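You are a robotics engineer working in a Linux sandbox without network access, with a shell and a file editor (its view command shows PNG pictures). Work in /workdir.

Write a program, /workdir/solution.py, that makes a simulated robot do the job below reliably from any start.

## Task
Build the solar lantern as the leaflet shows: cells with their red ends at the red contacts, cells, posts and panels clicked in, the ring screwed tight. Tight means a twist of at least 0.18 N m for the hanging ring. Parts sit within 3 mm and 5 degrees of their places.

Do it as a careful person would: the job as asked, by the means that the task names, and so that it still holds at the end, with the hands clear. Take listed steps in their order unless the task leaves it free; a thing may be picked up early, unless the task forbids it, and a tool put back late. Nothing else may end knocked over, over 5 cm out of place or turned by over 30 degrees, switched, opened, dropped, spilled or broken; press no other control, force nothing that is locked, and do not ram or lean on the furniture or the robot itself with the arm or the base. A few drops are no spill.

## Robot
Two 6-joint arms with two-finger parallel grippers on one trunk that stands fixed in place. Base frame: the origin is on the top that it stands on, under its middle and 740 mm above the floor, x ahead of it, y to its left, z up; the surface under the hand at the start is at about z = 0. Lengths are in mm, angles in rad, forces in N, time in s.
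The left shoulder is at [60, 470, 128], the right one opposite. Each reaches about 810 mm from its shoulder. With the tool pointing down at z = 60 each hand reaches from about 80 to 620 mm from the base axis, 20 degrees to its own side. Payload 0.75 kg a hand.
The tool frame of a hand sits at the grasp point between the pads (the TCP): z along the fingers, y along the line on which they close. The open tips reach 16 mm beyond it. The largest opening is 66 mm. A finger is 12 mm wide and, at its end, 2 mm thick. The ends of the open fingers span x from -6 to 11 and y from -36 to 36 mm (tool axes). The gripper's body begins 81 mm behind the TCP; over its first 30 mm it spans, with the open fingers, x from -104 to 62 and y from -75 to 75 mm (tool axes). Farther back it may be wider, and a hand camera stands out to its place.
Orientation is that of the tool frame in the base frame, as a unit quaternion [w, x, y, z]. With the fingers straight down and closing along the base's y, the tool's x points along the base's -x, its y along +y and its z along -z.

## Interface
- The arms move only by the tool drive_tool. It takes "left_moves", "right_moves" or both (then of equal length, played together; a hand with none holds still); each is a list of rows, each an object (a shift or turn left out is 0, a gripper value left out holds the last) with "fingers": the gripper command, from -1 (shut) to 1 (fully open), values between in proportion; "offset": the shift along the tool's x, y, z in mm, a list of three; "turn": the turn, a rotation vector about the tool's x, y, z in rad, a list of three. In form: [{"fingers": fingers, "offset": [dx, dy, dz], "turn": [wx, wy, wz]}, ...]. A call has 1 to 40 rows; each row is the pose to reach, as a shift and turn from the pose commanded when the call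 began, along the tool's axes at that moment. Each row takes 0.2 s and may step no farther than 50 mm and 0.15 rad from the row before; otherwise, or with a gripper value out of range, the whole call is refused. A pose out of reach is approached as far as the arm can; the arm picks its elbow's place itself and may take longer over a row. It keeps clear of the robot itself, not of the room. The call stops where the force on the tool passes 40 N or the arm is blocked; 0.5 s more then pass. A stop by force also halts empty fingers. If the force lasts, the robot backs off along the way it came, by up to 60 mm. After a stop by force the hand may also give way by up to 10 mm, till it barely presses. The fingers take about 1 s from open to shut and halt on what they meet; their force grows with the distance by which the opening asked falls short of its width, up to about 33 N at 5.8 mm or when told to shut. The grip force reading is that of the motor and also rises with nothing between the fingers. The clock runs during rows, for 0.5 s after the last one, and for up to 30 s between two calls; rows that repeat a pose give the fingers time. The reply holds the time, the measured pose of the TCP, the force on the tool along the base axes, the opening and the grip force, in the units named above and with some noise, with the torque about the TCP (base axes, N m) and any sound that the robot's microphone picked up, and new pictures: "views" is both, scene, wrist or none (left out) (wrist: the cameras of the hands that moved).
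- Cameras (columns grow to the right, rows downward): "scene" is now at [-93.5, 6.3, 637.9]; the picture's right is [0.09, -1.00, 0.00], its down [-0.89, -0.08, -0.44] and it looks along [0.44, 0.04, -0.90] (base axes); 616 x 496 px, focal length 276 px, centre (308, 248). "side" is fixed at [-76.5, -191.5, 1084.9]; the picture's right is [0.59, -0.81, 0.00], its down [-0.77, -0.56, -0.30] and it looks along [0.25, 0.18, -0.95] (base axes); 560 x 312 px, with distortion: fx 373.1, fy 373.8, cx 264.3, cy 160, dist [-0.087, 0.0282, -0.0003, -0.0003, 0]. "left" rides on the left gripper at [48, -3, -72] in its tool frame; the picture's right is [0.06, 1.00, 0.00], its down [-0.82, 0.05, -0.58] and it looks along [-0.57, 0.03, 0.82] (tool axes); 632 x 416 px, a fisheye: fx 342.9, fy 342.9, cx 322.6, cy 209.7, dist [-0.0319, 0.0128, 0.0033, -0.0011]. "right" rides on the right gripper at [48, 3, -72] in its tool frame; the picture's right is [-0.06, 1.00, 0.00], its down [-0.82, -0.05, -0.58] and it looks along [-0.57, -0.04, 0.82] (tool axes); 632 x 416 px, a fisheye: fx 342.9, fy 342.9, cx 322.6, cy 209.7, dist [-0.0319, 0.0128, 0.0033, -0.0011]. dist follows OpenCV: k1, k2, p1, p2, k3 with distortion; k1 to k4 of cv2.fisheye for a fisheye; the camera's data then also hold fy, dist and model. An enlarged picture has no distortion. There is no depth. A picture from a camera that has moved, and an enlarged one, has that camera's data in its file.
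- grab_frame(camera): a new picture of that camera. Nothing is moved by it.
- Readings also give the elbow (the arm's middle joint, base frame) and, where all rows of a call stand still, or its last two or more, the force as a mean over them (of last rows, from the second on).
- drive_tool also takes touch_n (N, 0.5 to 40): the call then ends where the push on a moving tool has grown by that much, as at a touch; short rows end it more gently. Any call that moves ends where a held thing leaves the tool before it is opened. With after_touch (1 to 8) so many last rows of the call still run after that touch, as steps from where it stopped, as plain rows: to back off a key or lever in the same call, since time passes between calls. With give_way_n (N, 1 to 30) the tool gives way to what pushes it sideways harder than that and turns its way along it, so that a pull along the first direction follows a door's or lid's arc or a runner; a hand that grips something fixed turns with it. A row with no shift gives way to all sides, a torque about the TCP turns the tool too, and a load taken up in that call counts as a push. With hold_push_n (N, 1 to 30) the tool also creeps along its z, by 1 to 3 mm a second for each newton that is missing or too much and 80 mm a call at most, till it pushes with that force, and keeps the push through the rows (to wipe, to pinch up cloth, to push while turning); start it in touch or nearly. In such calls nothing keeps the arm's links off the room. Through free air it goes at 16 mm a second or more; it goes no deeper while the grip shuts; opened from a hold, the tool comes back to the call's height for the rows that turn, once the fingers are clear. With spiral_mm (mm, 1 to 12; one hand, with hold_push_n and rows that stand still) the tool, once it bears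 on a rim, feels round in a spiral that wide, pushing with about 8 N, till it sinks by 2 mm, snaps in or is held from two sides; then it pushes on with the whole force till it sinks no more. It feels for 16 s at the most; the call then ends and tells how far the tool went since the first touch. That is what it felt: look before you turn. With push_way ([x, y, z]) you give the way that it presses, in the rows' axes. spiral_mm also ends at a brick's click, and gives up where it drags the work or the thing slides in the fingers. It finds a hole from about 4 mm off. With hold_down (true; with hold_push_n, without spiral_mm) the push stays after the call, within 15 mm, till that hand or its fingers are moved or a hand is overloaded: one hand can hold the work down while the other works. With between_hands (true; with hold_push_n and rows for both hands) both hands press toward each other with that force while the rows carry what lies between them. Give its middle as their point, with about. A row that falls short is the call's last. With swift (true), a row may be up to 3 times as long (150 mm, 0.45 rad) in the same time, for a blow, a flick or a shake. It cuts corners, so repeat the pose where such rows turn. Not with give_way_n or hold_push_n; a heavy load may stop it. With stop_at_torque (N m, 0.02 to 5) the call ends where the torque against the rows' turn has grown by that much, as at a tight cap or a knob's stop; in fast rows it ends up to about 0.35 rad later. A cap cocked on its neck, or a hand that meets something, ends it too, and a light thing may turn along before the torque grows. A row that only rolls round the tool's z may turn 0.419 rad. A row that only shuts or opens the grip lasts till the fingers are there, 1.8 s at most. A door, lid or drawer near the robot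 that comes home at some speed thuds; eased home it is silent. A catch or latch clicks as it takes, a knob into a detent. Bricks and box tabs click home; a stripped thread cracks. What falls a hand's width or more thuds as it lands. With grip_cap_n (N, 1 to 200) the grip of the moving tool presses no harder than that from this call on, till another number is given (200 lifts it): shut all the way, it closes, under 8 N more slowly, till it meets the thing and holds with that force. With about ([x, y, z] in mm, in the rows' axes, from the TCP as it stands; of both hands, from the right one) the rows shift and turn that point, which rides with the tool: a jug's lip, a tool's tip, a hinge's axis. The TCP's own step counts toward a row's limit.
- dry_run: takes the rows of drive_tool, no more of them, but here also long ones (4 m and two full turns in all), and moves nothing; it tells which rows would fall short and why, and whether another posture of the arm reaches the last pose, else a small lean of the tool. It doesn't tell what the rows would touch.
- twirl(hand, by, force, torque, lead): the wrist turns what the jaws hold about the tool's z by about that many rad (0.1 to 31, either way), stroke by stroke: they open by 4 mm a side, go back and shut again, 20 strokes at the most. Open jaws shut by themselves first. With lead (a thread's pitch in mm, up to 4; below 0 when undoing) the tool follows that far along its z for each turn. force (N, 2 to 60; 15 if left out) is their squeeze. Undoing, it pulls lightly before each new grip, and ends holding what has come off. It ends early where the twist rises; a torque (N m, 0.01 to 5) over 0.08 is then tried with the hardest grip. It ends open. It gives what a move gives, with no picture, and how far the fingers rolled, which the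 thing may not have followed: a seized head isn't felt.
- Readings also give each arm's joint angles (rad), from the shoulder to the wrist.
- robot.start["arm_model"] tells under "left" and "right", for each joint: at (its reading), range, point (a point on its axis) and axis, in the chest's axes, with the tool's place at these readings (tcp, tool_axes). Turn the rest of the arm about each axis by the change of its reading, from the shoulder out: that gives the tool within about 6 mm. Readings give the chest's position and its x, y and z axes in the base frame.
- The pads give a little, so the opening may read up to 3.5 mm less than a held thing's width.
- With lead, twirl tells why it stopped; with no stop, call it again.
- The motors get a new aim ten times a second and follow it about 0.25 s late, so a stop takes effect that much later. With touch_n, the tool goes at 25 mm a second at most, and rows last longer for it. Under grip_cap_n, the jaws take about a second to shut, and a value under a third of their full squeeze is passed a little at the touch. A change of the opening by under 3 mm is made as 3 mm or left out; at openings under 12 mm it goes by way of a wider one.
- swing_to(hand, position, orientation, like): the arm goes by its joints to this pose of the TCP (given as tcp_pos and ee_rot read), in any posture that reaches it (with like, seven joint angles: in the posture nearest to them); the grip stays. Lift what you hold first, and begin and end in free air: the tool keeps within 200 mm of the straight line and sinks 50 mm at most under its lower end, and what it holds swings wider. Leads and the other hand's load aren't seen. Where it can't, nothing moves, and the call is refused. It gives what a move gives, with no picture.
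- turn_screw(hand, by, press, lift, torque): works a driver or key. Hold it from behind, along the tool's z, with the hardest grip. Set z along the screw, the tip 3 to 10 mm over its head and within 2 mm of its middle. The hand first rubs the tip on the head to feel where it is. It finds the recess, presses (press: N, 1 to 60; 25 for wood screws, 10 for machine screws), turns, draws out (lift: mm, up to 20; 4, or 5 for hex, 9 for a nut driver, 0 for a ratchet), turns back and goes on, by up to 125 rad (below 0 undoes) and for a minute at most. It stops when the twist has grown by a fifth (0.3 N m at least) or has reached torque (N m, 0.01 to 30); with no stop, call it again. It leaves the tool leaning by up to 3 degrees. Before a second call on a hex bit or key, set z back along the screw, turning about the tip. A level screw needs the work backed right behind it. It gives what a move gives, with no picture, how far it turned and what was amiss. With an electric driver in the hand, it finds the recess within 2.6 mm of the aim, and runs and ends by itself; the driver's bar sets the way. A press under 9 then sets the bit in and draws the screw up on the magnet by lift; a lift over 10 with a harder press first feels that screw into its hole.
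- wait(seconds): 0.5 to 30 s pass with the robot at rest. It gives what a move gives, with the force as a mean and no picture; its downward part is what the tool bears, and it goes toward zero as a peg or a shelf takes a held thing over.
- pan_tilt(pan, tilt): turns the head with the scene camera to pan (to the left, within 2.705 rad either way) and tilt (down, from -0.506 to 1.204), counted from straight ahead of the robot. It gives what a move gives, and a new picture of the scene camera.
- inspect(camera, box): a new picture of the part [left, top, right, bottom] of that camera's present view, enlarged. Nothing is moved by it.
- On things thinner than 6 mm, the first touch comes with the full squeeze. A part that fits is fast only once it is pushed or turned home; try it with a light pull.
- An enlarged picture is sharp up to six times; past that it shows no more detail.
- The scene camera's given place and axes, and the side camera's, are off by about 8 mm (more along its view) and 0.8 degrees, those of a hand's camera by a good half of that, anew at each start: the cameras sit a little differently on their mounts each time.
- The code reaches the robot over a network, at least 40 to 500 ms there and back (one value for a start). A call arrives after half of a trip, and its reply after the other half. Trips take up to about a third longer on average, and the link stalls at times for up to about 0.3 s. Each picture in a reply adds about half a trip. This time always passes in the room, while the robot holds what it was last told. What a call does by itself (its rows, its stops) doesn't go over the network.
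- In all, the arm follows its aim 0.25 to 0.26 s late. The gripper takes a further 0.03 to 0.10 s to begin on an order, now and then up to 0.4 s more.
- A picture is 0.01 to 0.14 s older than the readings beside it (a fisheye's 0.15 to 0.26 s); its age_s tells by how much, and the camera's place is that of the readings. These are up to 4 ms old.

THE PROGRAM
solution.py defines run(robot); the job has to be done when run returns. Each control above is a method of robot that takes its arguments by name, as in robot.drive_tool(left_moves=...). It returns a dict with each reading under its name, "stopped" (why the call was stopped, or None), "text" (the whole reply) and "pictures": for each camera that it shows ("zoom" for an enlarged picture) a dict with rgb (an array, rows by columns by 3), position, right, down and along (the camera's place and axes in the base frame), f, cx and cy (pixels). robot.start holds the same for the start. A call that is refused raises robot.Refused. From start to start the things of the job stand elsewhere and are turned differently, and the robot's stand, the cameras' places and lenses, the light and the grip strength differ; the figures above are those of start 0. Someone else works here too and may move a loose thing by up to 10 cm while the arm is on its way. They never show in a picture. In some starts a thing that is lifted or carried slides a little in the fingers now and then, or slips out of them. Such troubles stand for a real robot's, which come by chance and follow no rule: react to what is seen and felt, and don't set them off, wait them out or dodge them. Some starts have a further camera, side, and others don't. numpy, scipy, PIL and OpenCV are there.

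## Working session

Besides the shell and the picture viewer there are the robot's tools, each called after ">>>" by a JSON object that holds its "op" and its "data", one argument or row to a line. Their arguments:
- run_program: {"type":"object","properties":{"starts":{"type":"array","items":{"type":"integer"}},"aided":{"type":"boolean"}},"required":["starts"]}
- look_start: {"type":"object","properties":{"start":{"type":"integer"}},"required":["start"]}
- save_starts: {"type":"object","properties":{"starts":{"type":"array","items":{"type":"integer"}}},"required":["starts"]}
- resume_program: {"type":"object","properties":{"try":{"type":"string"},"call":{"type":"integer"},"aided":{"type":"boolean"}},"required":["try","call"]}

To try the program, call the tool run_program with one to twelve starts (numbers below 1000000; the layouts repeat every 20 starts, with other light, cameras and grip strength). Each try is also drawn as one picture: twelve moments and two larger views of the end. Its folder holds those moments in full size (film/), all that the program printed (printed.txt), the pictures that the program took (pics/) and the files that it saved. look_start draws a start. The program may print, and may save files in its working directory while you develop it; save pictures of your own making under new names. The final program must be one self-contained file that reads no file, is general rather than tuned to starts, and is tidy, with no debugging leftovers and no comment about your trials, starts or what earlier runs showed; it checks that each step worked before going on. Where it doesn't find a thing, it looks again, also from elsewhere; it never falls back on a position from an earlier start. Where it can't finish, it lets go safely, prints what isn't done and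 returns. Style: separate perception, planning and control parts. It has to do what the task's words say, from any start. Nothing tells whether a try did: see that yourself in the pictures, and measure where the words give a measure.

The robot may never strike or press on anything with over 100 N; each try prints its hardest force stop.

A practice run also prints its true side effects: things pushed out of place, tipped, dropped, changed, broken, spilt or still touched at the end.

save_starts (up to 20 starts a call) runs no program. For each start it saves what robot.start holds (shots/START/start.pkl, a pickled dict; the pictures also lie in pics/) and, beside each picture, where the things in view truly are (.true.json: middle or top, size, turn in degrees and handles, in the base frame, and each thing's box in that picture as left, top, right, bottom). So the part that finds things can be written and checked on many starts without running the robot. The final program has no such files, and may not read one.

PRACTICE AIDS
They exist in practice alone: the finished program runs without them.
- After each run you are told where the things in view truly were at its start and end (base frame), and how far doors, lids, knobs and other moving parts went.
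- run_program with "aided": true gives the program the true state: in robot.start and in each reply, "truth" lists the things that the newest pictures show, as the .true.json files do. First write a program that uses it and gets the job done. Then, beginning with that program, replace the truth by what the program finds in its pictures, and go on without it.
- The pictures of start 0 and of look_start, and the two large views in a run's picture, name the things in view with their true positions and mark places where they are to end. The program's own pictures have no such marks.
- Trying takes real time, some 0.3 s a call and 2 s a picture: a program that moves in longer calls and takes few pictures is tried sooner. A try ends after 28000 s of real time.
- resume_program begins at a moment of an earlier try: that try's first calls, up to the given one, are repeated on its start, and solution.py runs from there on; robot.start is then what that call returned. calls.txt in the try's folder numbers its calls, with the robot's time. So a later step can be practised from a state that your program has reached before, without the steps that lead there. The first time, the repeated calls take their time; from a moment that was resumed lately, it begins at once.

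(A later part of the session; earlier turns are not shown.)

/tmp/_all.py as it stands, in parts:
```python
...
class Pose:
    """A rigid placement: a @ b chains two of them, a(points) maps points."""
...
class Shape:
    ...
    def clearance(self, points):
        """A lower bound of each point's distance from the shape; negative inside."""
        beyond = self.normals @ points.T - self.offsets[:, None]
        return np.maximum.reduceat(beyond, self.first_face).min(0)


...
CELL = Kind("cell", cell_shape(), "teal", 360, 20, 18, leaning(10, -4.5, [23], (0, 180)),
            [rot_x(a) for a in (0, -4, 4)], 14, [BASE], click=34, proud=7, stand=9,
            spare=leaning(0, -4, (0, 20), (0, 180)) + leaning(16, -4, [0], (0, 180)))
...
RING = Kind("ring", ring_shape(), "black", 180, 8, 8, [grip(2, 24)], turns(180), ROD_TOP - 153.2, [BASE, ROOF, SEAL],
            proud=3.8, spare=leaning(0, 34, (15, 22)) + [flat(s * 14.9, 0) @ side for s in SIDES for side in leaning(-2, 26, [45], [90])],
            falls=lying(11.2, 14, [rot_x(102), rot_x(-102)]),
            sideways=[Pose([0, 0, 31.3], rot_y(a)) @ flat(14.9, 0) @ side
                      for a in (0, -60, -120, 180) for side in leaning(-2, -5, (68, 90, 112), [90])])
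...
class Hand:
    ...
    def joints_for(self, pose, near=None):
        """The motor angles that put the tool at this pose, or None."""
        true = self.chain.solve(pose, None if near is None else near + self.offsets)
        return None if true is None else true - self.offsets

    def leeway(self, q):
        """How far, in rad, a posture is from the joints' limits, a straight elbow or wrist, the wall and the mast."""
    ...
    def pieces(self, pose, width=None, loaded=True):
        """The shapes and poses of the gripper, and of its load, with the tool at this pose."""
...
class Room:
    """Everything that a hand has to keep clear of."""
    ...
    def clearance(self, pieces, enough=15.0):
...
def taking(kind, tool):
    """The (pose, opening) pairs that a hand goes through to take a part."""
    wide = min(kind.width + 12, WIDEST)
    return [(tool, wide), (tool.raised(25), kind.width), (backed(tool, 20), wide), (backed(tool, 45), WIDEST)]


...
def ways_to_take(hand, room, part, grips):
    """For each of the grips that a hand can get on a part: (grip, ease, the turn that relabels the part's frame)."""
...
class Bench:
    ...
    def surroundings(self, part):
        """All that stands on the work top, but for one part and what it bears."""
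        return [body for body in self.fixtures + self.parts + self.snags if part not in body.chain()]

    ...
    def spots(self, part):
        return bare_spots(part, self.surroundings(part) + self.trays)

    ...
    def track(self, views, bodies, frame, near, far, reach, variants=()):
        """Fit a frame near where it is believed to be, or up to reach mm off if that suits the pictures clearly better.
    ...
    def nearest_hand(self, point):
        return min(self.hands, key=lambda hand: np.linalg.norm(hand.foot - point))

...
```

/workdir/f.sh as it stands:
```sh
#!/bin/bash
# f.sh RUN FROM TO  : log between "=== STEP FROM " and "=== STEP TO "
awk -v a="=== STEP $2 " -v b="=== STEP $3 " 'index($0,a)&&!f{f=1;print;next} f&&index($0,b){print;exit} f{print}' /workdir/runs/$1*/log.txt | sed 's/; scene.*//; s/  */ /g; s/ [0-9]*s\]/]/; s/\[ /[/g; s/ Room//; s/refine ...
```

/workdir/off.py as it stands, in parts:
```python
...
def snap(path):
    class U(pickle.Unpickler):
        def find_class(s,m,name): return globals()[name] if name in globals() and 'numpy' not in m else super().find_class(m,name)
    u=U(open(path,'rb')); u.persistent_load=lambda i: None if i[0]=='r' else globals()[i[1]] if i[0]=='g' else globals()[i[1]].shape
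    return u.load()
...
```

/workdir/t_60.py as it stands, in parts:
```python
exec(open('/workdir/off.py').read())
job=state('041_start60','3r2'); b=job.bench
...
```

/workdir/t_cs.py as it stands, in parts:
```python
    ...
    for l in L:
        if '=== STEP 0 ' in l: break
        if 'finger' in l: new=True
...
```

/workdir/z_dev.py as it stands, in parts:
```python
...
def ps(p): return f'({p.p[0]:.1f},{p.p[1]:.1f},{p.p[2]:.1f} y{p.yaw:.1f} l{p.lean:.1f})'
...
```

```bash
cd /workdir && cat > t_c.py <<'E'
exec(open('/workdir/off.py').read())
LOG=lambda *a:None
for r,s,k in (('044_start81','0r3',CELL),('044_start79','15r3',RING),('044_start84','15r3',RING),('044_start83','15r3',RING)):
    L=open(glob.glob(f'runs/{r}*/log.txt')[0]).read()
    L=L[L.index('=== STEP '+s):][:6000]
    print(r,[l[:200] for l in L.split('\n') if 'found' in l or 'track' in l or 'confirm '+k.name in l][:9])
E
python3 t_c.py; cat t_60.py
```

```text
044_start81 ['[154 274s]   track base [77] 0.87/652 | 0.88/651 | 0.88/651  => -0.0 -0.0 -0.0 |-0.1 0.0 0.0', '[157 274s]   confirm cell 0.78', '[158 274s]   found 1 of 1 [78, 79, 80, 81] cell(145.7,90.4,19.7 y13.2 l2.2)', '[163 284s]     track cell [82, 83] 0.82/192 0.95/137 | 0.99/223 0.96/136 WIDE => 4.3 -0.0 -9.6 |-0.1 -1.9 0.0', '[165 290s]   track base [84] 0.87/651 | 0.87/648 | 0.87/649  => 0.0 -0.0 -0.0 |-0.1 0.0 -0.0', '[168 290s]   confirm cell 0.78', '[169 290s]   found 1 of 1 [85, 86, 87, 88] cell(145.6,90.4,19.7 y13.1 l1.9)', '[174 299s]     track cell [89, 90] 0.84/193 0.96/138 | 0.99/222 0.97/138 WIDE => 4.3 0.4 -9.8 |0.5 -1.7 0.1', '[176 305s]   track base [91] 0.88/654 | 0.88/654 | 0.88/656  => -0.0 -0.0 0.0 |-0.0 0.0 0.0']
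044_start79 ['[840 1292s]   track deck [293] 0.81/504 | 0.81/504 | 0.81/504  => -0.0 0.0 -0.0 |0.0 0.0 0.0', '[844 1292s]   found 1 of 1 [294, 295, 296, 297] ring(96.3,-34.0,15.4 y-67.2 l104.1)', '[849 1307s]     track ring [298, 299] 0.91/273 0.95/120 | 0.32/97 0.63/79 | 0.91/272 0.95/119 | 0.91/272 0.95/122  => 0.3 2.3 0.7 |1.0 -0.4 1.0', '[851 1309s]    confirm ring 0.26', '[851 1309s]    confirm ring 0.10', '[853 1316s]   track deck [300] 0.81/502 | 0.81/502 | 0.81/503  => -0.0 -0.0 -0.0 |-0.0 0.0 0.0', '[857 1316s]   found 1 of 1 [301, 302, 303, 304] ring(96.4,-33.9,15.3 y-67.4 l104.2)', '[862 1330s]     track ring [305, 306] 0.92/273 0.96/121 | 0.37/110 0.61/77 | 0.94/283 0.96/120 | 0.91/271 0.96/122  => 0.5 1.9 0.8 |1.1 -0.7 1.2', '[864 1332s]    confirm ring 0.27']
044_start84 ['[949 1485s]   track roof [312] 0.79/544 | 0.79/543 | 0.79/542  => -0.1 0.0 -0.0 |0.0 0.0 0.0', '[953 1485s]   found 1 of 1 [313, 314, 315, 316] ring(86.1,-27.9,14.8 y-3.8 l102.4)', '[958 1500s]     track ring [317, 318] 0.92/268 0.94/115 | 0.94/272 0.92/120 | 0.95/273 0.94/118 | 0.92/267 0.93/117  => 0.2 0.6 0.9 |0.1 -0.3 -0.5', '[960 1502s]    confirm ring 0.70', '[960 1502s]    confirm ring 0.06', '[962 1508s]   track roof [319] 0.79/543 | 0.79/543 | 0.79/543  => -0.0 -0.0 -0.0 |-0.0 0.0 0.0', '[966 1508s]   found 1 of 1 [320, 321, 322, 323] ring(86.2,-27.8,14.7 y-3.9 l102.5)', '[971 1522s]     track ring [324, 325] 0.92/267 0.94/120 | 0.93/268 0.93/121 | 0.93/269 0.94/117 | 0.93/270 0.94/120  => 0.2 0.6 0.8 |0.1 -0.3 -0.5', '[973 1524s]    confirm ring 0.72']
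044_start83 ['[961 1511s]   track deck [317] 0.80/493 | 0.80/493 | 0.80/493  => -0.0 0.1 -0.2 |-0.0 0.0 0.0', '[965 1511s]   found 1 of 1 [318, 319, 320, 321] ring(78.1,-56.0,17.0 y-99.7 l103.5)', '[970 1530s]     track ring [322, 323] 0.90/228 0.87/93 | 0.43/116 0.57/69 | 0.91/228 0.90/98 | 0.90/226 0.87/94  => 0.4 -3.9 0.6 |-0.1 -0.6 4.4', '[972 1532s]    confirm ring 0.31', '[972 1532s]    confirm ring 0.13', '[979 1555s]      track ring [324, 325] 0.84/260 0.87/33 | 0.87/264 0.81/31 | 0.23/75 0.78/38 | 0.83/256 0.87/34  => 1.9 3.9 1.4 |0.8 -7.9 1.6', '[982 1565s]   track deck [326] 0.79/489 | 0.79/489 | 0.79/489  => -0.0 0.0 -0.1 |0.0 0.0 0.0', '[985 1565s]   confirm ring 0.73', '[985 1565s]   found 0 of 0 [327, 328, 329] ']
exec(open('/workdir/off.py').read())
job=state('041_start60','3r2'); b=job.bench
for h in b.hands: h.failures=[]
for spin in (0,10,22,35):
    part=Part(COLUMN,Pose([349.7,-296.3,12.1],rot_z(-94.3)@rot_y(90)@rot_z(spin)))
    room=Room(b.surroundings(part)); t=time.time(); g=plan_fitting(b.hands,room,part,b.base.pose@STEPS[3][1]); print(spin,g and ps(part.pose@g.take@g.grip),time.time()-t)
```

```bash
cd /workdir && cat > t_c.py <<'E'
exec(open('/workdir/off.py').read())
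LOG=lambda *a:None
def why(hand,room,kind,tool):
    st=taking(kind,tool); q=None; lw=[]
    for pose,_ in st:
        q=hand.joints_for(pose,q); lw.append(hand.leeway(q))
    cl=[room.clearance(hand.pieces(p,w,False),8) for p,w in st]
    return f'lw {min(lw):.2f} cl {np.array(cl).round(0)}'
for r,n,step in (('044_start81','0163_track_cell',0),('044_start79','0849_track_ring',15),('044_start84','0958_track_ring',15),('044_start83','0970_track_ring',15)):
    b,views,bodies,frame,*a=snap(glob.glob(f'runs/{r}*/k/{n}.pkl')[0])
    b.track(views,bodies,frame,*a); part=bodies[0]; kind=part.kind
    room=Room(b.surroundings(part)); print(r,ps(part.pose),'base',ps(b.base.pose),'spots',len(b.spots(part)))
    for h in b.hands:
        h.failures=[]
        print(h.side,[len(ways_to_take(h,room,part,g)) for g in (kind.grips,kind.spare,kind.sideways)])
    h=b.nearest_hand(part.centre)
    for g in (kind.sideways or kind.grips+kind.spare):
        print('  ',ps(part.pose@g),[why(hh,room,kind,part.pose@Pose(R=R)@g) for hh in b.hands for R in kind.alike[:2 if kind is RING else 1]]) if r in('044_start81','044_start79') else 0
E
python3 t_c.py
```

```text
044_start81 (149.6,91.2,9.9 y13.2 l0.7) base (205.5,24.9,1.1 y-77.2 l0.1) spots 39
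left [0, 0, 0]
right [0, 0, 0]
   (132.0,87.2,21.4 y13.5 l157.0) ['lw -0.04 cl [1. 8. 7. 7.]', 'lw -0.11 cl [1. 8. 7. 7.]']
   (163.6,94.6,22.9 y12.9 l156.9) ['lw 0.47 cl [-4.  1.  1.  2.]', 'lw -1.00 cl [-4.  1.  1.  2.]']
   (167.2,95.5,21.3 y-167.1 l156.9) ['lw 0.47 cl [-4.  1.  1.  4.]', 'lw -1.00 cl [-4.  1.  1.  4.]']
   (135.6,88.1,22.9 y-166.5 l157.0) ['lw -0.03 cl [1. 8. 7. 8.]', 'lw -0.10 cl [1. 8. 7. 8.]']
   (147.7,90.9,21.9 y13.2 l179.3) ['lw 0.29 cl [-3.  8.  4.  8.]', 'lw 0.10 cl [-3.  8.  4.  8.]']
   (142.5,89.7,22.0 y13.5 l160.0) ['lw 0.03 cl [-3.  8.  4.  8.]', 'lw -0.04 cl [-3.  8.  4.  8.]']
   (153.1,92.2,23.4 y13.0 l159.9) ['lw 0.48 cl [-4.  1.  1.  2.]', 'lw -1.00 cl [-4.  1.  1.  2.]']
   (151.6,91.8,21.9 y-166.8 l179.3) ['lw 0.30 cl [-3.  8.  4.  8.]', 'lw 0.09 cl [-3.  8.  4.  8.]']
   (156.8,93.0,22.0 y-167.0 l159.9) ['lw 0.48 cl [-4.  1.  1.  2.]', 'lw -1.00 cl [-4.  1.  1.  2.]']
   (146.1,90.5,23.4 y-166.5 l160.0) ['lw 0.04 cl [-3.  8.  4.  8.]', 'lw -0.03 cl [-3.  8.  4.  8.]']
   (132.1,87.2,22.0 y13.2 l179.3) ['lw 0.23 cl [-0.  8.  4.  8.]', 'lw 0.12 cl [-0.  8.  4.  8.]']
   (163.2,94.5,21.9 y13.2 l179.3) ['lw 0.34 cl [-3.  2.  2.  2.]', 'lw 0.07 cl [-3.  2.  2.  2.]']
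   (167.1,95.5,21.9 y-166.8 l179.3) ['lw 0.35 cl [-3.  1.  1.  1.]', 'lw 0.06 cl [-3.  1.  1.  1.]']
   (136.0,88.1,22.0 y-166.8 l179.3) ['lw 0.25 cl [-2.  8.  4.  8.]', 'lw 0.12 cl [-2.  8.  4.  8.]']
044_start79 (96.5,-34.1,13.0 y-67.1 l103.0) base (216.4,25.1,1.0 y-88.7 l0.2) spots 37
left [0, 0, 0]
right [0, 0, 0]
   (136.7,-33.7,16.9 y26.5 l144.6) ['lw 0.29 cl [-22. -16. -14. -16.]', 'lw -0.60 cl [-226. -201. -245. -270.]', 'lw 0.28 cl [-22. -16. -14. -16.]', 'lw -1.00 cl [-226. -201. -245. -270.]']
   (133.8,-32.4,-8.8 y-157.9 l10.3) ['lw -1.00 cl [-228. -203. -247. -272.]', 'lw 0.35 cl [-29. -25. -28. -17.]', 'lw -1.09 cl [-228. -203. -247. -272.]', 'lw 0.22 cl [-29. -25. -28. -17.]']
   (131.7,-36.0,18.6 y24.1 l165.9) ['lw 0.25 cl [-10.  -9. -14.  -5.]', 'lw -1.00 cl [-224. -199. -243. -268.]', 'lw 0.32 cl [-10.  -9. -14.  -5.]', 'lw -0.61 cl [-224. -199. -243. -268.]']
   (128.5,-34.6,-9.4 y-155.9 l14.1) ['lw -1.00 cl [-227. -202. -247. -271.]', 'lw 0.28 cl [-21. -21. -22. -11.]', 'lw -0.54 cl [-227. -202. -247. -271.]', 'lw 0.28 cl [-21. -21. -22. -11.]']
   (125.7,-38.5,18.2 y22.1 l169.7) ['lw 0.06 cl [ 1. -6. -1.  4.]', 'lw -1.00 cl [-198. -173. -214. -234.]', 'lw 0.12 cl [ 1. -5. -3.  7.]', 'lw -0.35 cl [-198. -173. -214. -234.]']
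   (122.8,-37.2,-7.6 y-153.5 l35.4) ['lw -1.00 cl [-203. -178. -219. -239.]', 'lw 0.06 cl [-5.  8.  8.  8.]', 'lw -0.33 cl [-203. -178. -219. -239.]', 'lw 0.06 cl [-5.  8.  8.  8.]']
   (142.4,-19.5,15.4 y89.4 l152.4) ['lw 0.37 cl [-19. -16. -16. -16.]', 'lw -1.00 cl [-229. -204. -248. -273.]', 'lw 0.13 cl [-19. -16. -16. -16.]', 'lw -0.49 cl [-229. -204. -248. -273.]']
   (136.6,-16.0,-9.6 y-101.7 l24.2) ['lw -0.42 cl [-223. -198. -241. -264.]', 'lw 0.11 cl [-23. -16. -14. -16.]', 'lw -1.00 cl [-223. -198. -241. -264.]', 'lw 0.40 cl [-23. -16. -14. -16.]']
   (141.9,-25.2,16.0 y83.7 l165.9) ['lw 0.27 cl [-16. -16. -16. -11.]', 'lw -1.00 cl [-228. -203. -248. -272.]', 'lw 0.21 cl [-16. -16. -16. -11.]', 'lw -0.64 cl [-228. -203. -248. -272.]']
   (135.5,-21.4,-11.3 y-96.3 l14.1) ['lw -1.00 cl [-228. -203. -248. -272.]', 'lw 0.30 cl [-11. -16. -16. -16.]', 'lw -0.59 cl [-228. -203. -248. -272.]', 'lw 0.33 cl [-11. -16. -16. -16.]']
   (140.7,-31.4,14.4 y78.3 l155.8) ['lw -1.00 cl [-5. -4. -3. -1.]', 'lw -0.38 cl [-205. -180. -222. -242.]', 'lw 0.32 cl [-5. -7. -5. -0.]', 'lw -1.00 cl [-205. -180. -222. -242.]']
   (134.9,-27.9,-10.7 y-90.6 l27.6) ['lw -1.00 cl [-220. -195. -238. -260.]', 'lw 0.13 cl [ -8. -15. -12.  -8.]', 'lw -0.35 cl [-220. -195. -238. -260.]', 'lw 0.11 cl [ -8. -15. -12.  -8.]']
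   (133.3,-7.3,17.6 y146.0 l166.1) ['lw 0.13 cl [ -8. -15. -13.  -8.]', 'lw -1.00 cl [-220. -195. -238. -260.]', 'lw 0.12 cl [ -8. -15. -13.  -8.]', 'lw -0.35 cl [-220. -195. -238. -260.]']
   (124.1,-5.3,-6.6 y-41.3 l34.1) ['lw -0.38 cl [-205. -180. -222. -243.]', 'lw -1.00 cl [-5. -5. -2. -1.]', 'lw -1.00 cl [-205. -180. -222. -243.]', 'lw 0.32 cl [-5. -7. -5. -0.]']
   (137.9,-10.7,16.9 y142.7 l165.9) ['lw 0.30 cl [-11. -16. -16. -16.]', 'lw -1.00 cl [-228. -203. -248. -272.]', 'lw 0.33 cl [-11. -16. -16. -16.]', 'lw -0.59 cl [-228. -203. -248. -272.]']
   (127.9,-8.5,-9.5 y-37.3 l14.1) ['lw -1.00 cl [-228. -203. -248. -272.]', 'lw 0.27 cl [-16. -16. -16. -11.]', 'lw -0.64 cl [-228. -203. -248. -272.]', 'lw 0.21 cl [-16. -16. -16. -11.]']
   (142.2,-14.4,13.9 y138.7 l145.9) ['lw 0.11 cl [-23. -16. -14. -16.]', 'lw -0.42 cl [-223. -198. -241. -264.]', 'lw 0.40 cl [-23. -16. -14. -16.]', 'lw -1.00 cl [-223. -198. -241. -264.]']
   (133.1,-12.4,-10.3 y-34.0 l13.9) ['lw -1.00 cl [-229. -204. -249. -273.]', 'lw 0.37 cl [-19. -16. -16. -16.]', 'lw -0.49 cl [-229. -204. -249. -273.]', 'lw 0.13 cl [-19. -16. -16. -16.]']
   (118.5,-9.3,21.3 y-157.9 l169.7) ['lw 0.06 cl [-5.  8.  8.  8.]', 'lw -1.00 cl [-203. -178. -219. -239.]', 'lw 0.06 cl [-5.  8.  8.  8.]', 'lw -0.33 cl [-203. -178. -219. -239.]']
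   (108.9,-11.0,-2.8 y26.5 l35.4) ['lw -1.00 cl [-198. -173. -214. -235.]', 'lw 0.06 cl [ 0. -6. -1.  4.]', 'lw -0.35 cl [-198. -173. -214. -235.]', 'lw 0.12 cl [ 1. -6. -3.  6.]']
   (123.7,-7.0,20.4 y-155.9 l165.9) ['lw 0.28 cl [-21. -21. -22. -11.]', 'lw -1.00 cl [-227. -202. -247. -271.]', 'lw 0.28 cl [-21. -21. -22. -11.]', 'lw -0.54 cl [-227. -202. -247. -271.]']
   (113.4,-8.8,-5.8 y24.1 l14.1) ['lw -1.00 cl [-224. -199. -243. -268.]', 'lw 0.25 cl [-10.  -9. -14.  -5.]', 'lw -0.61 cl [-224. -199. -243. -268.]', 'lw 0.32 cl [-10.  -9. -14.  -5.]']
   (128.8,-4.6,17.2 y-153.5 l144.6) ['lw 0.35 cl [-29. -25. -28. -16.]', 'lw -1.00 cl [-228. -203. -248. -272.]', 'lw 0.22 cl [-29. -25. -28. -16.]', 'lw -1.08 cl [-228. -203. -248. -272.]']
   (119.2,-6.2,-6.9 y22.1 l10.3) ['lw -0.60 cl [-226. -201. -245. -270.]', 'lw 0.29 cl [-22. -16. -14. -16.]', 'lw -1.00 cl [-226. -201. -245. -270.]', 'lw 0.28 cl [-22. -16. -14. -16.]']
044_start84 (86.3,-27.1,14.0 y-3.4 l102.3) base (206.2,26.3,0.6 y-88.9 l0.2) spots 30
left [0, 0, 0]
right [0, 0, 0]
044_start83 (78.4,-56.3,13.1 y-101.3 l103.4) base (204.1,27.2,0.5 y-93.3 l0.3) spots 39
left [0, 0, 0]
right [0, 0, 2]
```

```bash
cd /workdir && cat src/f_arm.py; for d in runs/0{2,3,4}*_start*; do if [ -f $d/log.txt ] && ! grep -q "DROP" $d/log.txt; then grep -H -B3 "CALL.*left the\|CALL.*slip" $d/log.txt | sed 's/  */ /g; s/runs.//; s/.log.txt//' | cut -c1-170 | grep "CALL\|> "; fi; done | head -40
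```

```text
# ---------------------------------------------------------------- control

STIFFNESS = np.array([43.0, 265.0, 227.0, 78.0, 37.0, 17.0])    # N m per rad
DRAG = np.array([4.5, 0.3, 0.3, 2.0, 1.3, 3.7]) / 1000          # rad of lag from friction without load
DROOP = np.array([0, 0, 0, 0, -0.002, 0])                       # rad by which a freed joint rests off its aim
SHOULDER = np.eye(6)[1]
NOTCH = 0.0008                                                  # half a step of a motor, in rad


class Setback(Exception):
    """Something did not go as planned."""


class Link:
    """Calls the robot, and keeps the hands' models abreast of its readings."""

    def __init__(self, robot):
        self.robot = robot
        self.hands = [Hand(side, robot.start) for side in ("left", "right")]
        self.snaps = self.pops = 0      # how often a click fit has been heard to take, and to let go
        self.reply = robot.start

    @property
    def clicks(self):
        return self.snaps - self.pops

    def call(self, name, **arguments):
        try:
            reply = getattr(self.robot, name)(**arguments)
        except self.robot.Refused as refusal:
            raise Setback(f"{name} was refused: {refusal}") from refusal
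        sounds = " ".join(line for line in reply["text"].splitlines() if line.startswith("heard"))
        self.snaps, self.pops = self.snaps + sounds.count("snap"), self.pops + sounds.count("pop")
        if "left_tcp_pos" in reply:
            self.reply = reply
            for hand in self.hands:
                angles = np.array(reply[f"{hand.side}_joint angles"])[JOINTS]
                hand.update(hand.chain.sharpened(angles, reply[f"{hand.side}_tcp_pos"]), reply[f"{hand.side}_grip_width"])
        return reply


class Arm:
    """Drives one soft arm, aiming each joint ahead of its goal by what weight and friction cost it."""

    def __init__(self, link, hand):
        self.link, self.hand, self.chain = link, hand, hand.chain
        self.way = np.ones(6)
        self.bias, self.droop = np.zeros((2, 6)), DROOP
        self.aim = hand.q - self.chain.weight(hand.q) / STIFFNESS
        self.in_step = False

    def lag(self, q, way):
        sag = self.chain.weight(q) / STIFFNESS
        return sag - way * (DRAG + 0.56 * np.abs(sag)) + np.where(way > 0, *self.bias)

    def neutral(self, step=0.0):
        """The aim that bears just the arm's weight, where it is or a step further on."""
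        q = self.hand.q + step
        return q - self.chain.weight(q) / STIFFNESS - self.droop

    def learn(self, miss, gain):
        """Correct the lag, for the way each joint went last, by how far it has come to rest beyond its goal."""
        self.bias = np.clip(self.bias + gain * np.clip(miss, -0.008, 0.008) * [self.way > 0, self.way < 0], -0.02, 0.02)

    def driven(self, step, joints, push=0.0):
        """The aim for a step or a push, in which only these joints are driven through their friction."""
        moving = np.isin(range(6), joints) & (np.abs(step + push) > NOTCH / 2)
        self.way = np.where(moving, np.sign(step + push), self.way)
        q = self.hand.q + step
        return np.where(moving, q - self.lag(q, self.way), self.neutral(step)) + push

    def synchronise(self):
        """After a stop the commanded pose is uncertain; in free air, command it outright."""
        if not self.in_step:
            aim = self.neutral()
            pose = self.chain.pose(aim)
            *xyz, w = Rotation.from_matrix(pose.R).as_quat().tolist()
            like = np.insert(aim, 2, 0.0).tolist()
            with contextlib.suppress(Setback):
                self.link.call("swing_to", hand=self.hand.side, position=pose.p.tolist(), orientation=[w, *xyz], like=like)
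                self.aim, self.in_step = aim, True

    def send(self, aims):
        """Play a list of joint aims, one a row."""
        while aims:
            origin, rows = self.chain.pose(self.aim), []
            for aim in aims[:40]:
                twist = origin.twist_to(self.chain.pose(aim))
                if np.linalg.norm(twist[3:]) > 2.9:
                    break
                rows.append({"offset": twist[:3].tolist(), "turn": twist[3:].tolist()})
            reply = self.link.call("drive_tool", **{f"{self.hand.side}_moves": rows})
            self.aim, aims = aims[len(rows) - 1], aims[len(rows):]
            stopped, load = reply["stopped"] or ("at the end of its reach" * ("out of reach" in reply["text"])), self.hand.load
            if stopped:
                self.aim, self.in_step = self.hand.q, False
            if load and ("left the tool" in stopped or self.hand.width < max(load.kind.width - 5.5, 0.5)):
                self.hand.drop()
                raise Setback(f"the {load.kind.name} slipped out of the fingers")
            if stopped:
                raise Setback(f"the arm was {stopped}")

    def spaced(self, aims, pace):
        """Fill in aims so that no step is longer than pace."""
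        filled = [self.aim]
        for aim in aims:
            count = int(stride(self.chain.pose(filled[-1]), self.chain.pose(aim)) / pace) + 1
            filled += list(np.linspace(filled[-1], aim, count + 1)[1:])
        return filled[1:]

    def follow(self, path, pace, free=True):
        """Go along a list of postures, easing in and out. In free air the misses teach the lag."""
        poses = [self.chain.pose(q) for q in path]
        lengths = np.cumsum([0] + [stride(a, b) + 1e-6 for a, b in zip(poses, poses[1:])])
        marks, step = [0.0], 0.0
        while marks[-1] < lengths[-1]:
            step = min(pace, 2 * step + 4, 0.45 * (lengths[-1] - marks[-1]) + 0.8)
            marks.append(marks[-1] + step)
        postures = np.array([np.interp(marks[1:], lengths, angles) for angles in np.transpose(path)]).T
        sent, driven, aims = self.hand.q, np.zeros(6, bool), [self.neutral()]
        for q in postures:
            moving = (np.abs(q - sent) > NOTCH) | (driven & ((q - sent) * self.way > 0))
            self.way = np.where(moving, np.sign(q - sent), self.way)
            sent, driven = np.where(moving, q, sent), driven | moving
            aims.append(np.where(moving, q - self.lag(q, self.way), aims[-1]))
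        self.send(self.spaced(aims[1:], 29.0) + aims[-1:])
        if free:
            self.learn((self.hand.q - sent) * driven, 0.35)

    def slide(self, goal, pace=10.0, free=True):
        """Move the tool straight to a pose."""
        self.synchronise()
        path = straight(self.hand, self.hand.q, goal)
        if path is None or self.hand.leeway(path[-1]) < -0.05:
            raise Setback("a pose is out of reach")
        self.follow(path, pace, free)

    def travel(self, room, goal):
        self.synchronise()
        route = plan_route(self.hand, room, goal)
        if route is None:
            raise Setback("there is no free route")
        self.go(route)

    def go(self, route):
        self.synchronise()
        self.follow(route, 20.0 if self.hand.load else 26.0)

    def attempt(self, route):
        """Try a route with an empty hand. Returns whether it got to the end."""
        with contextlib.suppress(Setback):
            self.go(route)
            return True
        return False

    def settle(self, goal, point, tolerance=1.3):
        """Bring the tool to a pose, judged at a point that is given in its frame."""
        for _ in range(3):
            if np.linalg.norm(self.hand.tool.pose(point) - goal(point)) < tolerance and gap(self.hand.tool.pose, goal)[1] < 0.7:
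                break
            self.slide(goal)

    def motion(self, point):
        """How a point, given in the tool's frame, shifts and turns with each joint."""
        return self.chain.jacobian(self.hand.q + self.hand.offsets, self.hand.tool.pose(point))

    def hover(self, goal, point, height):
        """Go to where a dip by the shoulder takes the tool to a pose, and a point that rides with it so far down."""
        q = self.hand.joints_for(goal, self.hand.q)
        if q is None:
            raise Setback("a pose is out of reach")
        self.settle(self.hand.pose_at(q + SHOULDER * height / self.motion(point)[2, 1]), point)

    def dip(self, goal, point, height):
        """Lower a point by the shoulder, to some height over its goal, and steer it there with the wrist.

        While the shoulder moves, the wrist's joints are shaken free of their friction and settle close to their aims."""
        pose, J, step = self.hand.tool.pose, self.motion(point), np.zeros(6)
        miss = np.r_[goal(point) - pose(point), rotvec(goal.R @ pose.R.T)[2]]
        step[[1, 3, 4, 5]] = np.linalg.solve(J[[0, 1, 2, 5]][:, [1, 3, 4, 5]], miss)
        step += SHOULDER * height / J[2, 1]
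        wanted, aim = self.hand.q + step, self.driven(step, [1, 5])
        self.send(self.spaced([aim], 8.0) + [aim])
        if height > 0:
            self.droop = self.droop + [0, 0, 0, 0.5, 0.5, 0] * np.clip(self.hand.q - wanted, -0.008, 0.008)

    def stir(self, point, radius):
        """Circle a point with the wrist, while the push on it stays as it is."""
        steps = np.linalg.solve(self.motion(point)[:2, 3:5], circle(radius, 0, 6)[:, :2].T).T
        self.send([self.aim + np.r_[0, 0, 0, step, 0] for step in steps for _ in range(2)] + [self.aim] * 2)

    def press(self, force, point, sideways=(0, 0)):
        """Push down at a point, given in the tool's frame, and keep pushing. Only the shoulder goes along.

        Returns the force as it reads."""
        aim = self.driven(np.zeros(6), [1], np.r_[sideways, -force] @ self.motion(point)[:3] / 1000 / STIFFNESS)
        self.send(self.spaced([aim], 3.0) + [aim] * 2)
        return np.linalg.norm(self.link.reply[f"{self.hand.side}_force"])

    def relax(self):
        """Take the force off the tool without moving it."""
        self.send(self.spaced([self.neutral()], 6.0))

    def roll_left(self):
        """How much farther the tool can turn about its own axis."""
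        return self.chain.limits[5, 1] - 0.2 - self.chain.handedness * self.hand.q[5]

    def roll(self, angle, pause=0):
        """Turn the tool about its own axis. Returns the twist on it, read after a pause of so many rows."""
        aim = self.aim + np.eye(6)[5] * angle * self.chain.handedness
        self.send(self.spaced([aim], 50.0) + [aim] * pause)
        return -self.hand.tool.pose.R[:, 2] @ self.link.reply[f"{self.hand.side}_torque"]

    def jaws(self, width):
        command = float(np.clip(2 * width / WIDEST - 1, -1, 1))
        self.link.call("drive_tool", **{f"{self.hand.side}_moves": [{"fingers": command}]})
        return self.hand.width
024_start17:[769 1343s] CALL drive_tool stopped in row 6 (right hand): the held thing left the tool; the commanded pose is now the measured one ['stopped in row 6 (right 
026_start17:[239 543s] CALL drive_tool stopped in row 8 (left hand): the held thing left the tool; the commanded pose is now the measured one ['stopped in row 8 (left han
037_start35:[692 1085s] CALL drive_tool stopped in row 6 (right hand): the held thing left the tool; the commanded pose is now the measured one ['stopped in row 6 (right 
037_start35-[711 1114s] track roof [219, 220] 0.69/124 0.82/249 | 0.68/132 0.56/162 | 0.69/124 0.81/249 | 0.66/120 0.82/248 => 1.6 -0.3 -1.5 |-0.2 -0.5 0.1
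037_start35-[711 1114s] > insert right (0.0,0.0,118.2 y0.0 l0.0)
037_start35:[712 1120s] CALL drive_tool stopped in row 15 (right hand): the held thing left the tool; the commanded pose is now the measured one ['stopped in row 15 (righ
038_start47-[274 547s] track LED column [107, 108] 0.83/457 0.97/186 | 0.83/460 0.97/190 | 0.83/459 0.98/190 | 0.83/459 0.97/190 => -0.0 0.1 -0.9 |-0.0 0.1 0.1
038_start47-[274 547s] > insert right (0.0,0.0,51.0 y0.0 l0.0)
038_start47:[275 552s] CALL drive_tool stopped in row 6 (right hand): the held thing left the tool; the commanded pose is now the measured one ['stopped in row 6 (right h
039_start49-[980 1644s] track solar panel [290, 291] 0.93/296 0.88/164 | 0.90/291 0.72/132 | 0.67/218 0.99/174 | 0.93/295 0.88/163 => -0.1 -0.1 -0.2 |-0.1 0.1 -0.7
039_start49-[980 1644s] > insert right (0.0,31.0,128.8 y0.0 l0.0)
039_start49:[981 1650s] CALL drive_tool stopped in row 7 (right hand): the held thing left the tool; the commanded pose is now the measured one ['stopped in row 7 (right 
043_start67-[243 404s] track cell [113, 114] 0.95/302 0.00/0 => -0.2 0.3 0.2 |1.2 0.2 0.7
043_start67-[243 404s] > insert left (0.0,-21.0,14.6 y0.0 l0.0)
043_start67:[244 408s] CALL drive_tool stopped in row 7 (left hand): the held thing left the tool; the commanded pose is now the measured one ['stopped in row 7 (left han
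043_start67-[1172 1720s] > fasten right (0.0,31.0,128.8 y0.0 l0.0)
043_start67-[1172 1720s] > let_go right base (0.0,31.0,128.8 y0.0 l0.0)
043_start67:[1174 1723s] CALL drive_tool stopped in row 3 (right hand): the held thing left the tool; the commanded pose is now the measured one ['stopped in row 3 (right
043_start70-[536 939s] > insert left (0.0,-36.0,39.0 y0.0 l0.0)
043_start70:[537 945s] CALL drive_tool stopped in row 18 (left hand): the held thing left the tool; the commanded pose is now the measured one ['heard: thud, thud', 'stop
```

```bash
cd /workdir && W=170 ./f.sh 044_start78 15r1 15r4 "confirm\|withdraw\|travel" | head -48; W=170 ./f.sh 044_start73 7 10r2 "confirm\|withdraw\|travel\|slide\|dip\|relax\|> \|^.[0-9]*. R " | head -70
```

```text
[881] === STEP 15r1 call 881
[881] > recover
[883] > find_lantern
[884] track roof [286] 0.82/522 | 0.82/523 | 0.82/522 => -1.0 -1.1 0.3 |0.0 0.1 0.0
[884] > survey
[888] found 1 of 1 [287, 288, 289, 290] ring(84.2,-99.5,19.0 y36.6 l95.0)
[889] LANDED [] seen ['(84.2,-99.5,19.0 y36.6 l95.0)']
[889] === STEP 15 call 889 real 1387 setbacks 1
[889] > install ring (0.0,0.0,154.0 y0.0 l0.0)
[889] > fetch ring (0.0,0.0,154.0 y0.0 l0.0)
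[889] > examine ring
[891] > locate right ring
[894] track ring [291, 292] 0.71/232 0.92/129 | 0.93/295 0.98/136 | 0.80/261 0.99/141 | 0.70/230 0.92/129 WIDE => 2.4 -9.2 0.7 |-7.2 -0.7 -1.1
[894] < locate 9.52 
[896] > take ring Grasp
[896] > grasp ring Grasp
[898] > locate right ring
[901] track ring [293, 294] 0.56/218 0.99/139 | 0.68/264 0.38/53 | 0.35/136 0.96/136 | 0.79/319 0.99/138 => 1.8 -2.5 1.9 |-1.4 -0.4 -0.0
[901] < locate 3.64 
[903] < slide (129.5,-134.5,37.5 y-53.6 l136.0) miss [-1.74 1.04 -0.52][0.16 -0.13 0.58] F[-1.1 -0.1 3.9] w20.0
[904] < slide (121.3,-123.3,23.2 y-53.6 l136.0) miss [1.28 2.11 2.04][0.39 0.06 0.15] F[-0.5 -2.3 2.8] w20.0
[905] < slide (121.3,-123.3,23.2 y-53.6 l136.0) miss [0.62 1.74 1.94][0.36 0.29 -0.07] F[3.9 5. -0.8] w19.7
[906] < slide (121.3,-123.3,23.2 y-53.6 l136.0) miss [0.22 0.74 0.91][0.26 0.24 -0.13] F[2.9 5.5 -2. ] w19.7
[907] ! grasp the grip missed the ring
[907] ! take the grip missed the ring
[907] ! fetch the grip missed the ring
[907] ! install the grip missed the ring
[907] === STEP 15r2 call 907
[907] > recover
[909] < slide (133.1,-140.8,44.3 y-53.6 l136.2) miss [-2.49 -0.14 -0.43][-0.19 0.3 0.36] F[2.5 3.8 -4.4] w5.9
[910] > find_lantern
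[911] track roof [295] 0.82/526 | 0.82/525 | 0.82/525 => -0.2 -0.2 0.3 |0.0 0.0 0.0
[911] > survey
[915] found 1 of 1 [296, 297, 298, 299] ring(62.6,-102.5,19.1 y54.4 l97.0)
[915] === STEP 15 call 915 real 1433 setbacks 2
[915] > install ring (0.0,0.0,154.0 y0.0 l0.0)
[915] > fetch ring (0.0,0.0,154.0 y0.0 l0.0)
[915] > examine ring
[917] > locate right ring
[920] track ring [300, 301] 0.29/94 0.64/88 | 0.48/145 0.75/104 | 0.30/91 0.74/105 | 0.36/112 0.18/25 WIDE => 0.2 -7.1 2.1 |-7.7 0.4 -10.6
[920] ! locate the ring is not where it was seen
[920] ! examine the ring is not where it was seen
[920] ! fetch the ring is not where it was seen
[920] ! install the ring is not where it was seen
[920] === STEP 15r3 call 920
[920] > recover
[921] > find_lantern
[922] track roof [302] 0.82/524 | 0.82/523 | 0.82/524 => -0.1 -0.1 0.2 |0.0 0.0 0.0
[484] === STEP 7 call 484 real 749 setbacks 0
[489] < locate 4.15 
[497] < fetch left 
[512] < enter True 
[517] < lower True 
[517] < insert (-46.0,36.0,30.6 y-180.0 l0.0) 
[518] < press int64 10.89 F[-3.1 6.7 8. ] w11.2 load(-46.6,35.5,32.1 y179.9 l0.2)
[519] CALL drive_tool None ['heard: snap']
[519] < press int64 15.12 F[-4.6 8.4 11.7] w11.2 load(-45.8,36.5,31.2 y179.9 l0.2)
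[523] clicks 5
[523] TRUE base (207.0,26.0,0.0 y-107.0 l0.0) corner post [-47. 36.] z31.0 y0 t0; corner post [46. -35.] z31.0 y1 t0; corner post [45. 37.] z31.0 y1 t0
[523] === STEP 8 call 523 real 795 setbacks 0
[528] < locate 4.66 
[536] < fetch left 
[551] < enter True 
[556] < lower True 
[556] < insert (-46.0,-36.0,30.6 y180.0 l0.0) 
[557] < press int64 5.19 F[-0.4 0.9 5.1] w11.2 load(-46.7,-36.1,33.0 y179.9 l0.1)
[558] < press int64 14.54 F[0.9 -2.5 14.3] w11.2 load(-46.6,-36.0,32.8 y179.9 l0.1)
[559] CALL drive_tool None ['heard: snap']
[559] < press int64 13.92 F[-1.2 2.7 13.6] w11.2 load(-46.2,-36.2,31.8 y179.9 l0.1)
[563] clicks 6
[563] TRUE base (207.0,26.0,0.0 y-107.0 l0.0) corner post [-46. -36.] z31.0 y0 t0; corner post [-47. 36.] z31.0 y0 t0; corner post [46. -35.] z31.0 y1 t0; corner post [45
[563] === STEP 9 call 563 real 839 setbacks 0
[568] < locate 1.99 
[574] < fetch left 
[591] < enter True 
[599] < lower True 
[599] < insert (0.0,36.0,39.0 y180.0 l0.0) 
[602] clicks 6
[602] TRUE base (207.0,26.0,0.0 y-107.0 l0.0) wide frosted pane [-1. 36.] z40.0 y0 t0
[602] === STEP 10 call 602 real 882 setbacks 0
[607] < locate 7.36 
[612] < fetch left 
[630] < enter False 
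[645] < enter True 
[646] ! lower the wide pane sticks
[646] ! insert the wide pane sticks
[646] ! install the wide pane sticks
[646] === STEP 10r1 call 646
[647] < resting_place (90.0,-80.0,0.0 y73.1 l0.0) 
[656] === STEP 10 call 656 real 946 setbacks 1
[673] < enter False 
[689] < enter False 
[704] < enter True 
[705] ! lower the wide pane sticks
[705] ! insert the wide pane sticks
[705] ! install the wide pane sticks
[705] === STEP 10r2 call 705
```

```bash
cd /workdir && W=150 ./f.sh 044_start73 10 10r1 "confirm\|withdraw" | sed -n 3,62p; W=170 ./f.sh 044_start73 10r6 11r1 "withdraw\|travel\|slide\|dip\|relax\|^.[0-9]*. R \|confirm" | head -60
```

```text
[602] > fetch wide pane (0.0,-36.0,39.0 y0.0 l0.0)
[602] > take wide pane Grasp
[602] > grasp wide pane Grasp
[603] < travel (270.0,346.5,137.5 y92.6 l171.9) miss [-0.38 -0.71 -0.22][-0.37 -0.05 -0.09] F[5. -4.2 1.2] w27.7
[604] > locate left wide pane
[607] track wide pane [209, 210] 0.73/208 0.97/125 | 0.98/275 0.18/23 | 0.27/77 0.97/126 | 0.95/266 0.28/36 => -2.0 7.1 0.4 |3.0 0.9 -1.4
[607] < locate 7.36 
[609] < slide (268.2,342.4,113.0 y91.7 l170.2) miss [0.11 0.75 -0.27][0.02 -0.02 0.35] F[-0.2 -0.8 2.5] w14.9
[610] < slide (267.0,339.2,93.3 y91.7 l170.2) miss [-0.65 -0.64 0.66][0.18 0.38 -0.24] F[2.1 -0.1 2.9] w14.9
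[612] < slide (267.1,338.7,118.0 y91.5 l170.2) miss [0.81 -0.39 -0.19][0.27 0.21 -0.02] F[-0.2 1.3 -4.5] w1.8
[612] < fetch left 
[612] > insert left (0.0,-36.0,39.0 y0.0 l0.0)
[613] < travel (173.2,34.7,225.8 y73.4 l172.4) miss [0.76 -0.64 0.1 ][-0.11 0.06 0.05] F[4.2 -11.9 3.1] w1.8 load(0.3,-34.8,139.1 y-179.9 l0.1)
[613] > enter left (0.0,-36.0,39.0 y180.0 l0.0)
[613] > size_up left (0.0,-36.0,39.0 y180.0 l0.0)
[614] > check_pane left
[616] R [211] wide pane 0.74/182 ; pinch -0.0 0.1 -0.0 |0.0 -0.0 -0.2
[616] R [212] wide pane 0.77/186 ; pinch 0.0 0.0 -0.0 |-0.1 0.0 0.0
[617] < travel (173.8,37.2,225.9 y73.2 l172.2) miss [-2.18 0.01 -0.96][-0.23 0. 0.13] F[-2.8 10.5 -4.8] w1.8 load(0.6,-37.7,138.1 y-179.9 l0.2)
[620] R [213, 214] deck 0.82/371, post 0.91/173, post 0.00/0, post 0.89/131, post 0.85/217, wide pane 0.52/90 ; base -0.0 -0.0 -0.2 |-0.0 0.1 0.2
[621] < slide (173.6,39.3,221.6 y73.4 l170.9) miss [-1.24 0.08 0.2 ][-0.07 0.04 -0. ] F[2.1 -11. 3.9] w1.8 load(0.2,-37.3,135.2 y180.0 l1.5)
[622] < slide (173.6,39.3,221.6 y73.4 l170.9) miss [-1.04 -0.02 0.29][-0.1 0. -0.1] F[-2.1 7.4 -3.3] w1.8 load(0.3,-37.1,135.3 y179.9 l1.5)
[623] < dip (174.3,37.2,210.7 y73.5 l172.1) 7 miss [0.56 -0.15 5.87]  F[-1.4 4.1 -0.7] w1.8 load(-0.1,-35.5,129.9 y-179.7 l0.8)
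[626] R [215, 216] deck 0.81/366, post 0.91/166, post 0.00/0, post 0.84/118, post 0.88/221, wide pane 0.51/88 ; base 0.2 -0.0 -0.5 |-0.0 0.1 -0.0
[627] < dip (174.2,37.1,210.4 y73.4 l172.0) 3.50 miss [0.15 0.09 2.53]  F[-1.4 2.6 0. ] w1.8 load(-0.2,-35.9,126.5 y-180.0 l0.3)
[628] < dip (174.2,37.1,210.4 y73.4 l172.0) -4.50 miss [0.3 -0.18 -2.14]  F[-1.5 2.6 3.9] w1.8 load(-0.0,-35.7,121.9 y179.8 l0.3)
[629] < dip (174.2,37.1,210.4 y73.4 l172.0) -7 miss [0.66 -1.24 -2.63]  F[-1.4 7. 5. ] w1.8 load(0.9,-35.1,121.4 y-179.9 l0.4)
[630] < slide (174.7,35.3,225.4 y73.5 l172.4) miss [-0.23 -1.18 -0.99][-0.02 0.15 0.08] F[-2.9 9.3 -4.5] w1.8 load(2.2,-35.2,138.0 y-179.8 l0.4)
[630] < enter False 
[630] > enter left (0.0,-36.0,39.0 y180.0 l0.0)
[630] > size_up left (0.0,-36.0,39.0 y180.0 l0.0)
[631] > check_pane left
[633] R [217] wide pane 0.77/188 ; pinch -0.0 -0.0 -0.0 |0.0 0.0 -0.0
[633] R [218] wide pane 0.76/182 ; pinch 0.0 -0.0 -0.0 |-0.0 0.0 0.0
[634] < travel (174.3,37.5,225.8 y73.4 l171.8) miss [0.5 -0.74 0.65][0.25 0.01 0.04] F[-2.8 10.8 -5. ] w1.8 load(0.1,-35.5,139.6 y-180.0 l0.2)
[637] R [219, 220] deck 0.82/369, post 0.90/176, post 0.00/0, post 0.91/144, post 0.90/245, wide pane 0.47/83 ; base -0.0 0.0 -0.8 |0.0 0.1 0.0
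[638] < slide (173.6,39.5,221.5 y73.3 l170.6) miss [-0.53 -0.27 0.07][-0.22 0.16 -0.09] F[1.8 -11.5 3.9] w1.8 load(0.6,-36.6,135.1 y179.9 l1.6)
[639] < dip (174.3,37.4,210.6 y73.4 l171.8) 7 miss [-0.22 -0.47 6.66]  F[-1.3 3.7 -0.9] w1.8 load(0.4,-36.1,130.7 y179.9 l1.1)
[642] R [221, 222] deck 0.80/367, post 0.90/163, post 0.00/0, post 0.89/127, post 0.90/237, wide pane 0.43/75 ; base -0.1 -0.1 -0.6 |-0.0 0.1 -0.0
[643] < dip (174.2,37.6,210.8 y73.4 l171.8) 3.50 miss [-0.17 -0.34 4.45]  F[-1.6 1. 2.4] w1.8 load(0.3,-36.1,128.4 y180.0 l0.8)
[644] < dip (174.2,37.6,210.8 y73.4 l171.8) -4.50 miss [-0.7 0.66 -2.56]  F[-2.5 7.5 1.1] w1.8 load(-0.5,-36.9,121.4 y180.0 l0.4)
[645] < dip (174.2,37.6,210.8 y73.4 l171.8) -7 miss [-0.73 0.25 -3.05]  F[-3. 7.3 4.1] w1.8 load(-0.1,-36.8,121.0 y180.0 l0.5)
[645] < enter True 
[645] > lower left (0.0,-36.0,39.0 y180.0 l0.0)
[646] < slide (174.2,37.6,198.8 y73.4 l171.8) miss [-0.6 0.33 9.36][-1.15 -0.29 -0.12] F[2.4 -7.2 8.6] w1.8 load(1.3,-35.8,121.4 y179.9 l1.2)
[646] ! lower the wide pane sticks
[646] ! insert the wide pane sticks
[646] ! install the wide pane sticks
[646] === STEP 10r1 call 646
[836] === STEP 10r6 call 836
[836] > recover
[838] > find_lantern
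[839] track deck [282] 0.84/756 | 0.84/753 | 0.84/755 => -0.2 -0.5 0.1 |-0.0 -0.0 0.5
[839] === STEP 10 call 839 real 1187 setbacks 6
[839] > install wide pane (0.0,-36.0,39.0 y0.0 l0.0)
[839] > insert left (0.0,-36.0,39.0 y0.0 l0.0)
[840] > enter left (0.0,-36.0,39.0 y180.0 l0.0)
[840] > size_up left (0.0,-36.0,39.0 y180.0 l0.0)
[841] > check_pane left
[844] ! check_pane the wide pane is not seen in the fingers
[844] ! size_up the wide pane is not seen in the fingers
[844] ! enter the wide pane is not seen in the fingers
[844] ! insert the wide pane is not seen in the fingers
[844] ! install the wide pane is not seen in the fingers
[844] === STEP 10r7 call 844
[844] > recover
[844] > square_up left
[844] > resting_place left
[844] < resting_place (90.0,-80.0,0.0 y73.4 l0.0) 
[849] ! square_up the wide pane slipped out of the fingers
[849] ! recover the wide pane slipped out of the fingers
[849] === STEP 10r8 call 849
[849] > recover
[852] > find_lantern
[853] track deck [286] 0.84/746 | 0.84/747 | 0.85/749 => -0.0 -0.1 0.1 |-0.0 -0.0 0.0
[853] > survey
[858] found 0 of 2 [287, 288, 289, 290, 291] 
[859] === STEP 10 call 859 real 1242 setbacks 8
[859] > install wide pane (0.0,-36.0,39.0 y0.0 l0.0)
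[859] > fetch wide pane (0.0,-36.0,39.0 y0.0 l0.0)
[859] > search wide pane
[863] found 0 of 1 [292] 
[867] found 0 of 1 [293] 
[871] found 0 of 1 [294] 
[876] found 0 of 1 [295] 
[881] found 0 of 1 [296] 
[885] found 0 of 1 [297] 
[890] found 0 of 1 [298] 
[896] found 0 of 1 [299] 
[901] found 0 of 1 [300] 
[906] found 0 of 1 [301] 
[910] found 1 of 1 [302] wide pane(209.7,232.2,7.6 y-88.0 l1.6)
[910] > take wide pane Grasp
[910] > grasp wide pane Grasp
[912] > locate left wide pane
[915] track wide pane [303, 304] 0.92/154 0.80/79 | 0.91/152 0.29/34 | 0.17/36 0.89/103 | 0.92/153 0.26/30 => 2.0 0.6 0.4 |0.7 -0.1 1.0
[915] < locate 2.11 
[921] < fetch left 
[921] > insert left (0.0,-36.0,39.0 y0.0 l0.0)
[923] > enter left (0.0,-36.0,39.0 y180.0 l0.0)
[923] > size_up left (0.0,-36.0,39.0 y180.0 l0.0)
[924] > check_pane left
[940] < enter True 
[940] > lower left (0.0,-36.0,39.0 y180.0 l0.0)
[948] < lower True 
[948] < insert (0.0,-36.0,39.0 y180.0 l0.0) 
[948] > fasten left (0.0,-36.0,39.0 y180.0 l0.0)
[948] > let_go left base (0.0,-36.0,39.0 y180.0 l0.0)
[951] > secure wide pane
```

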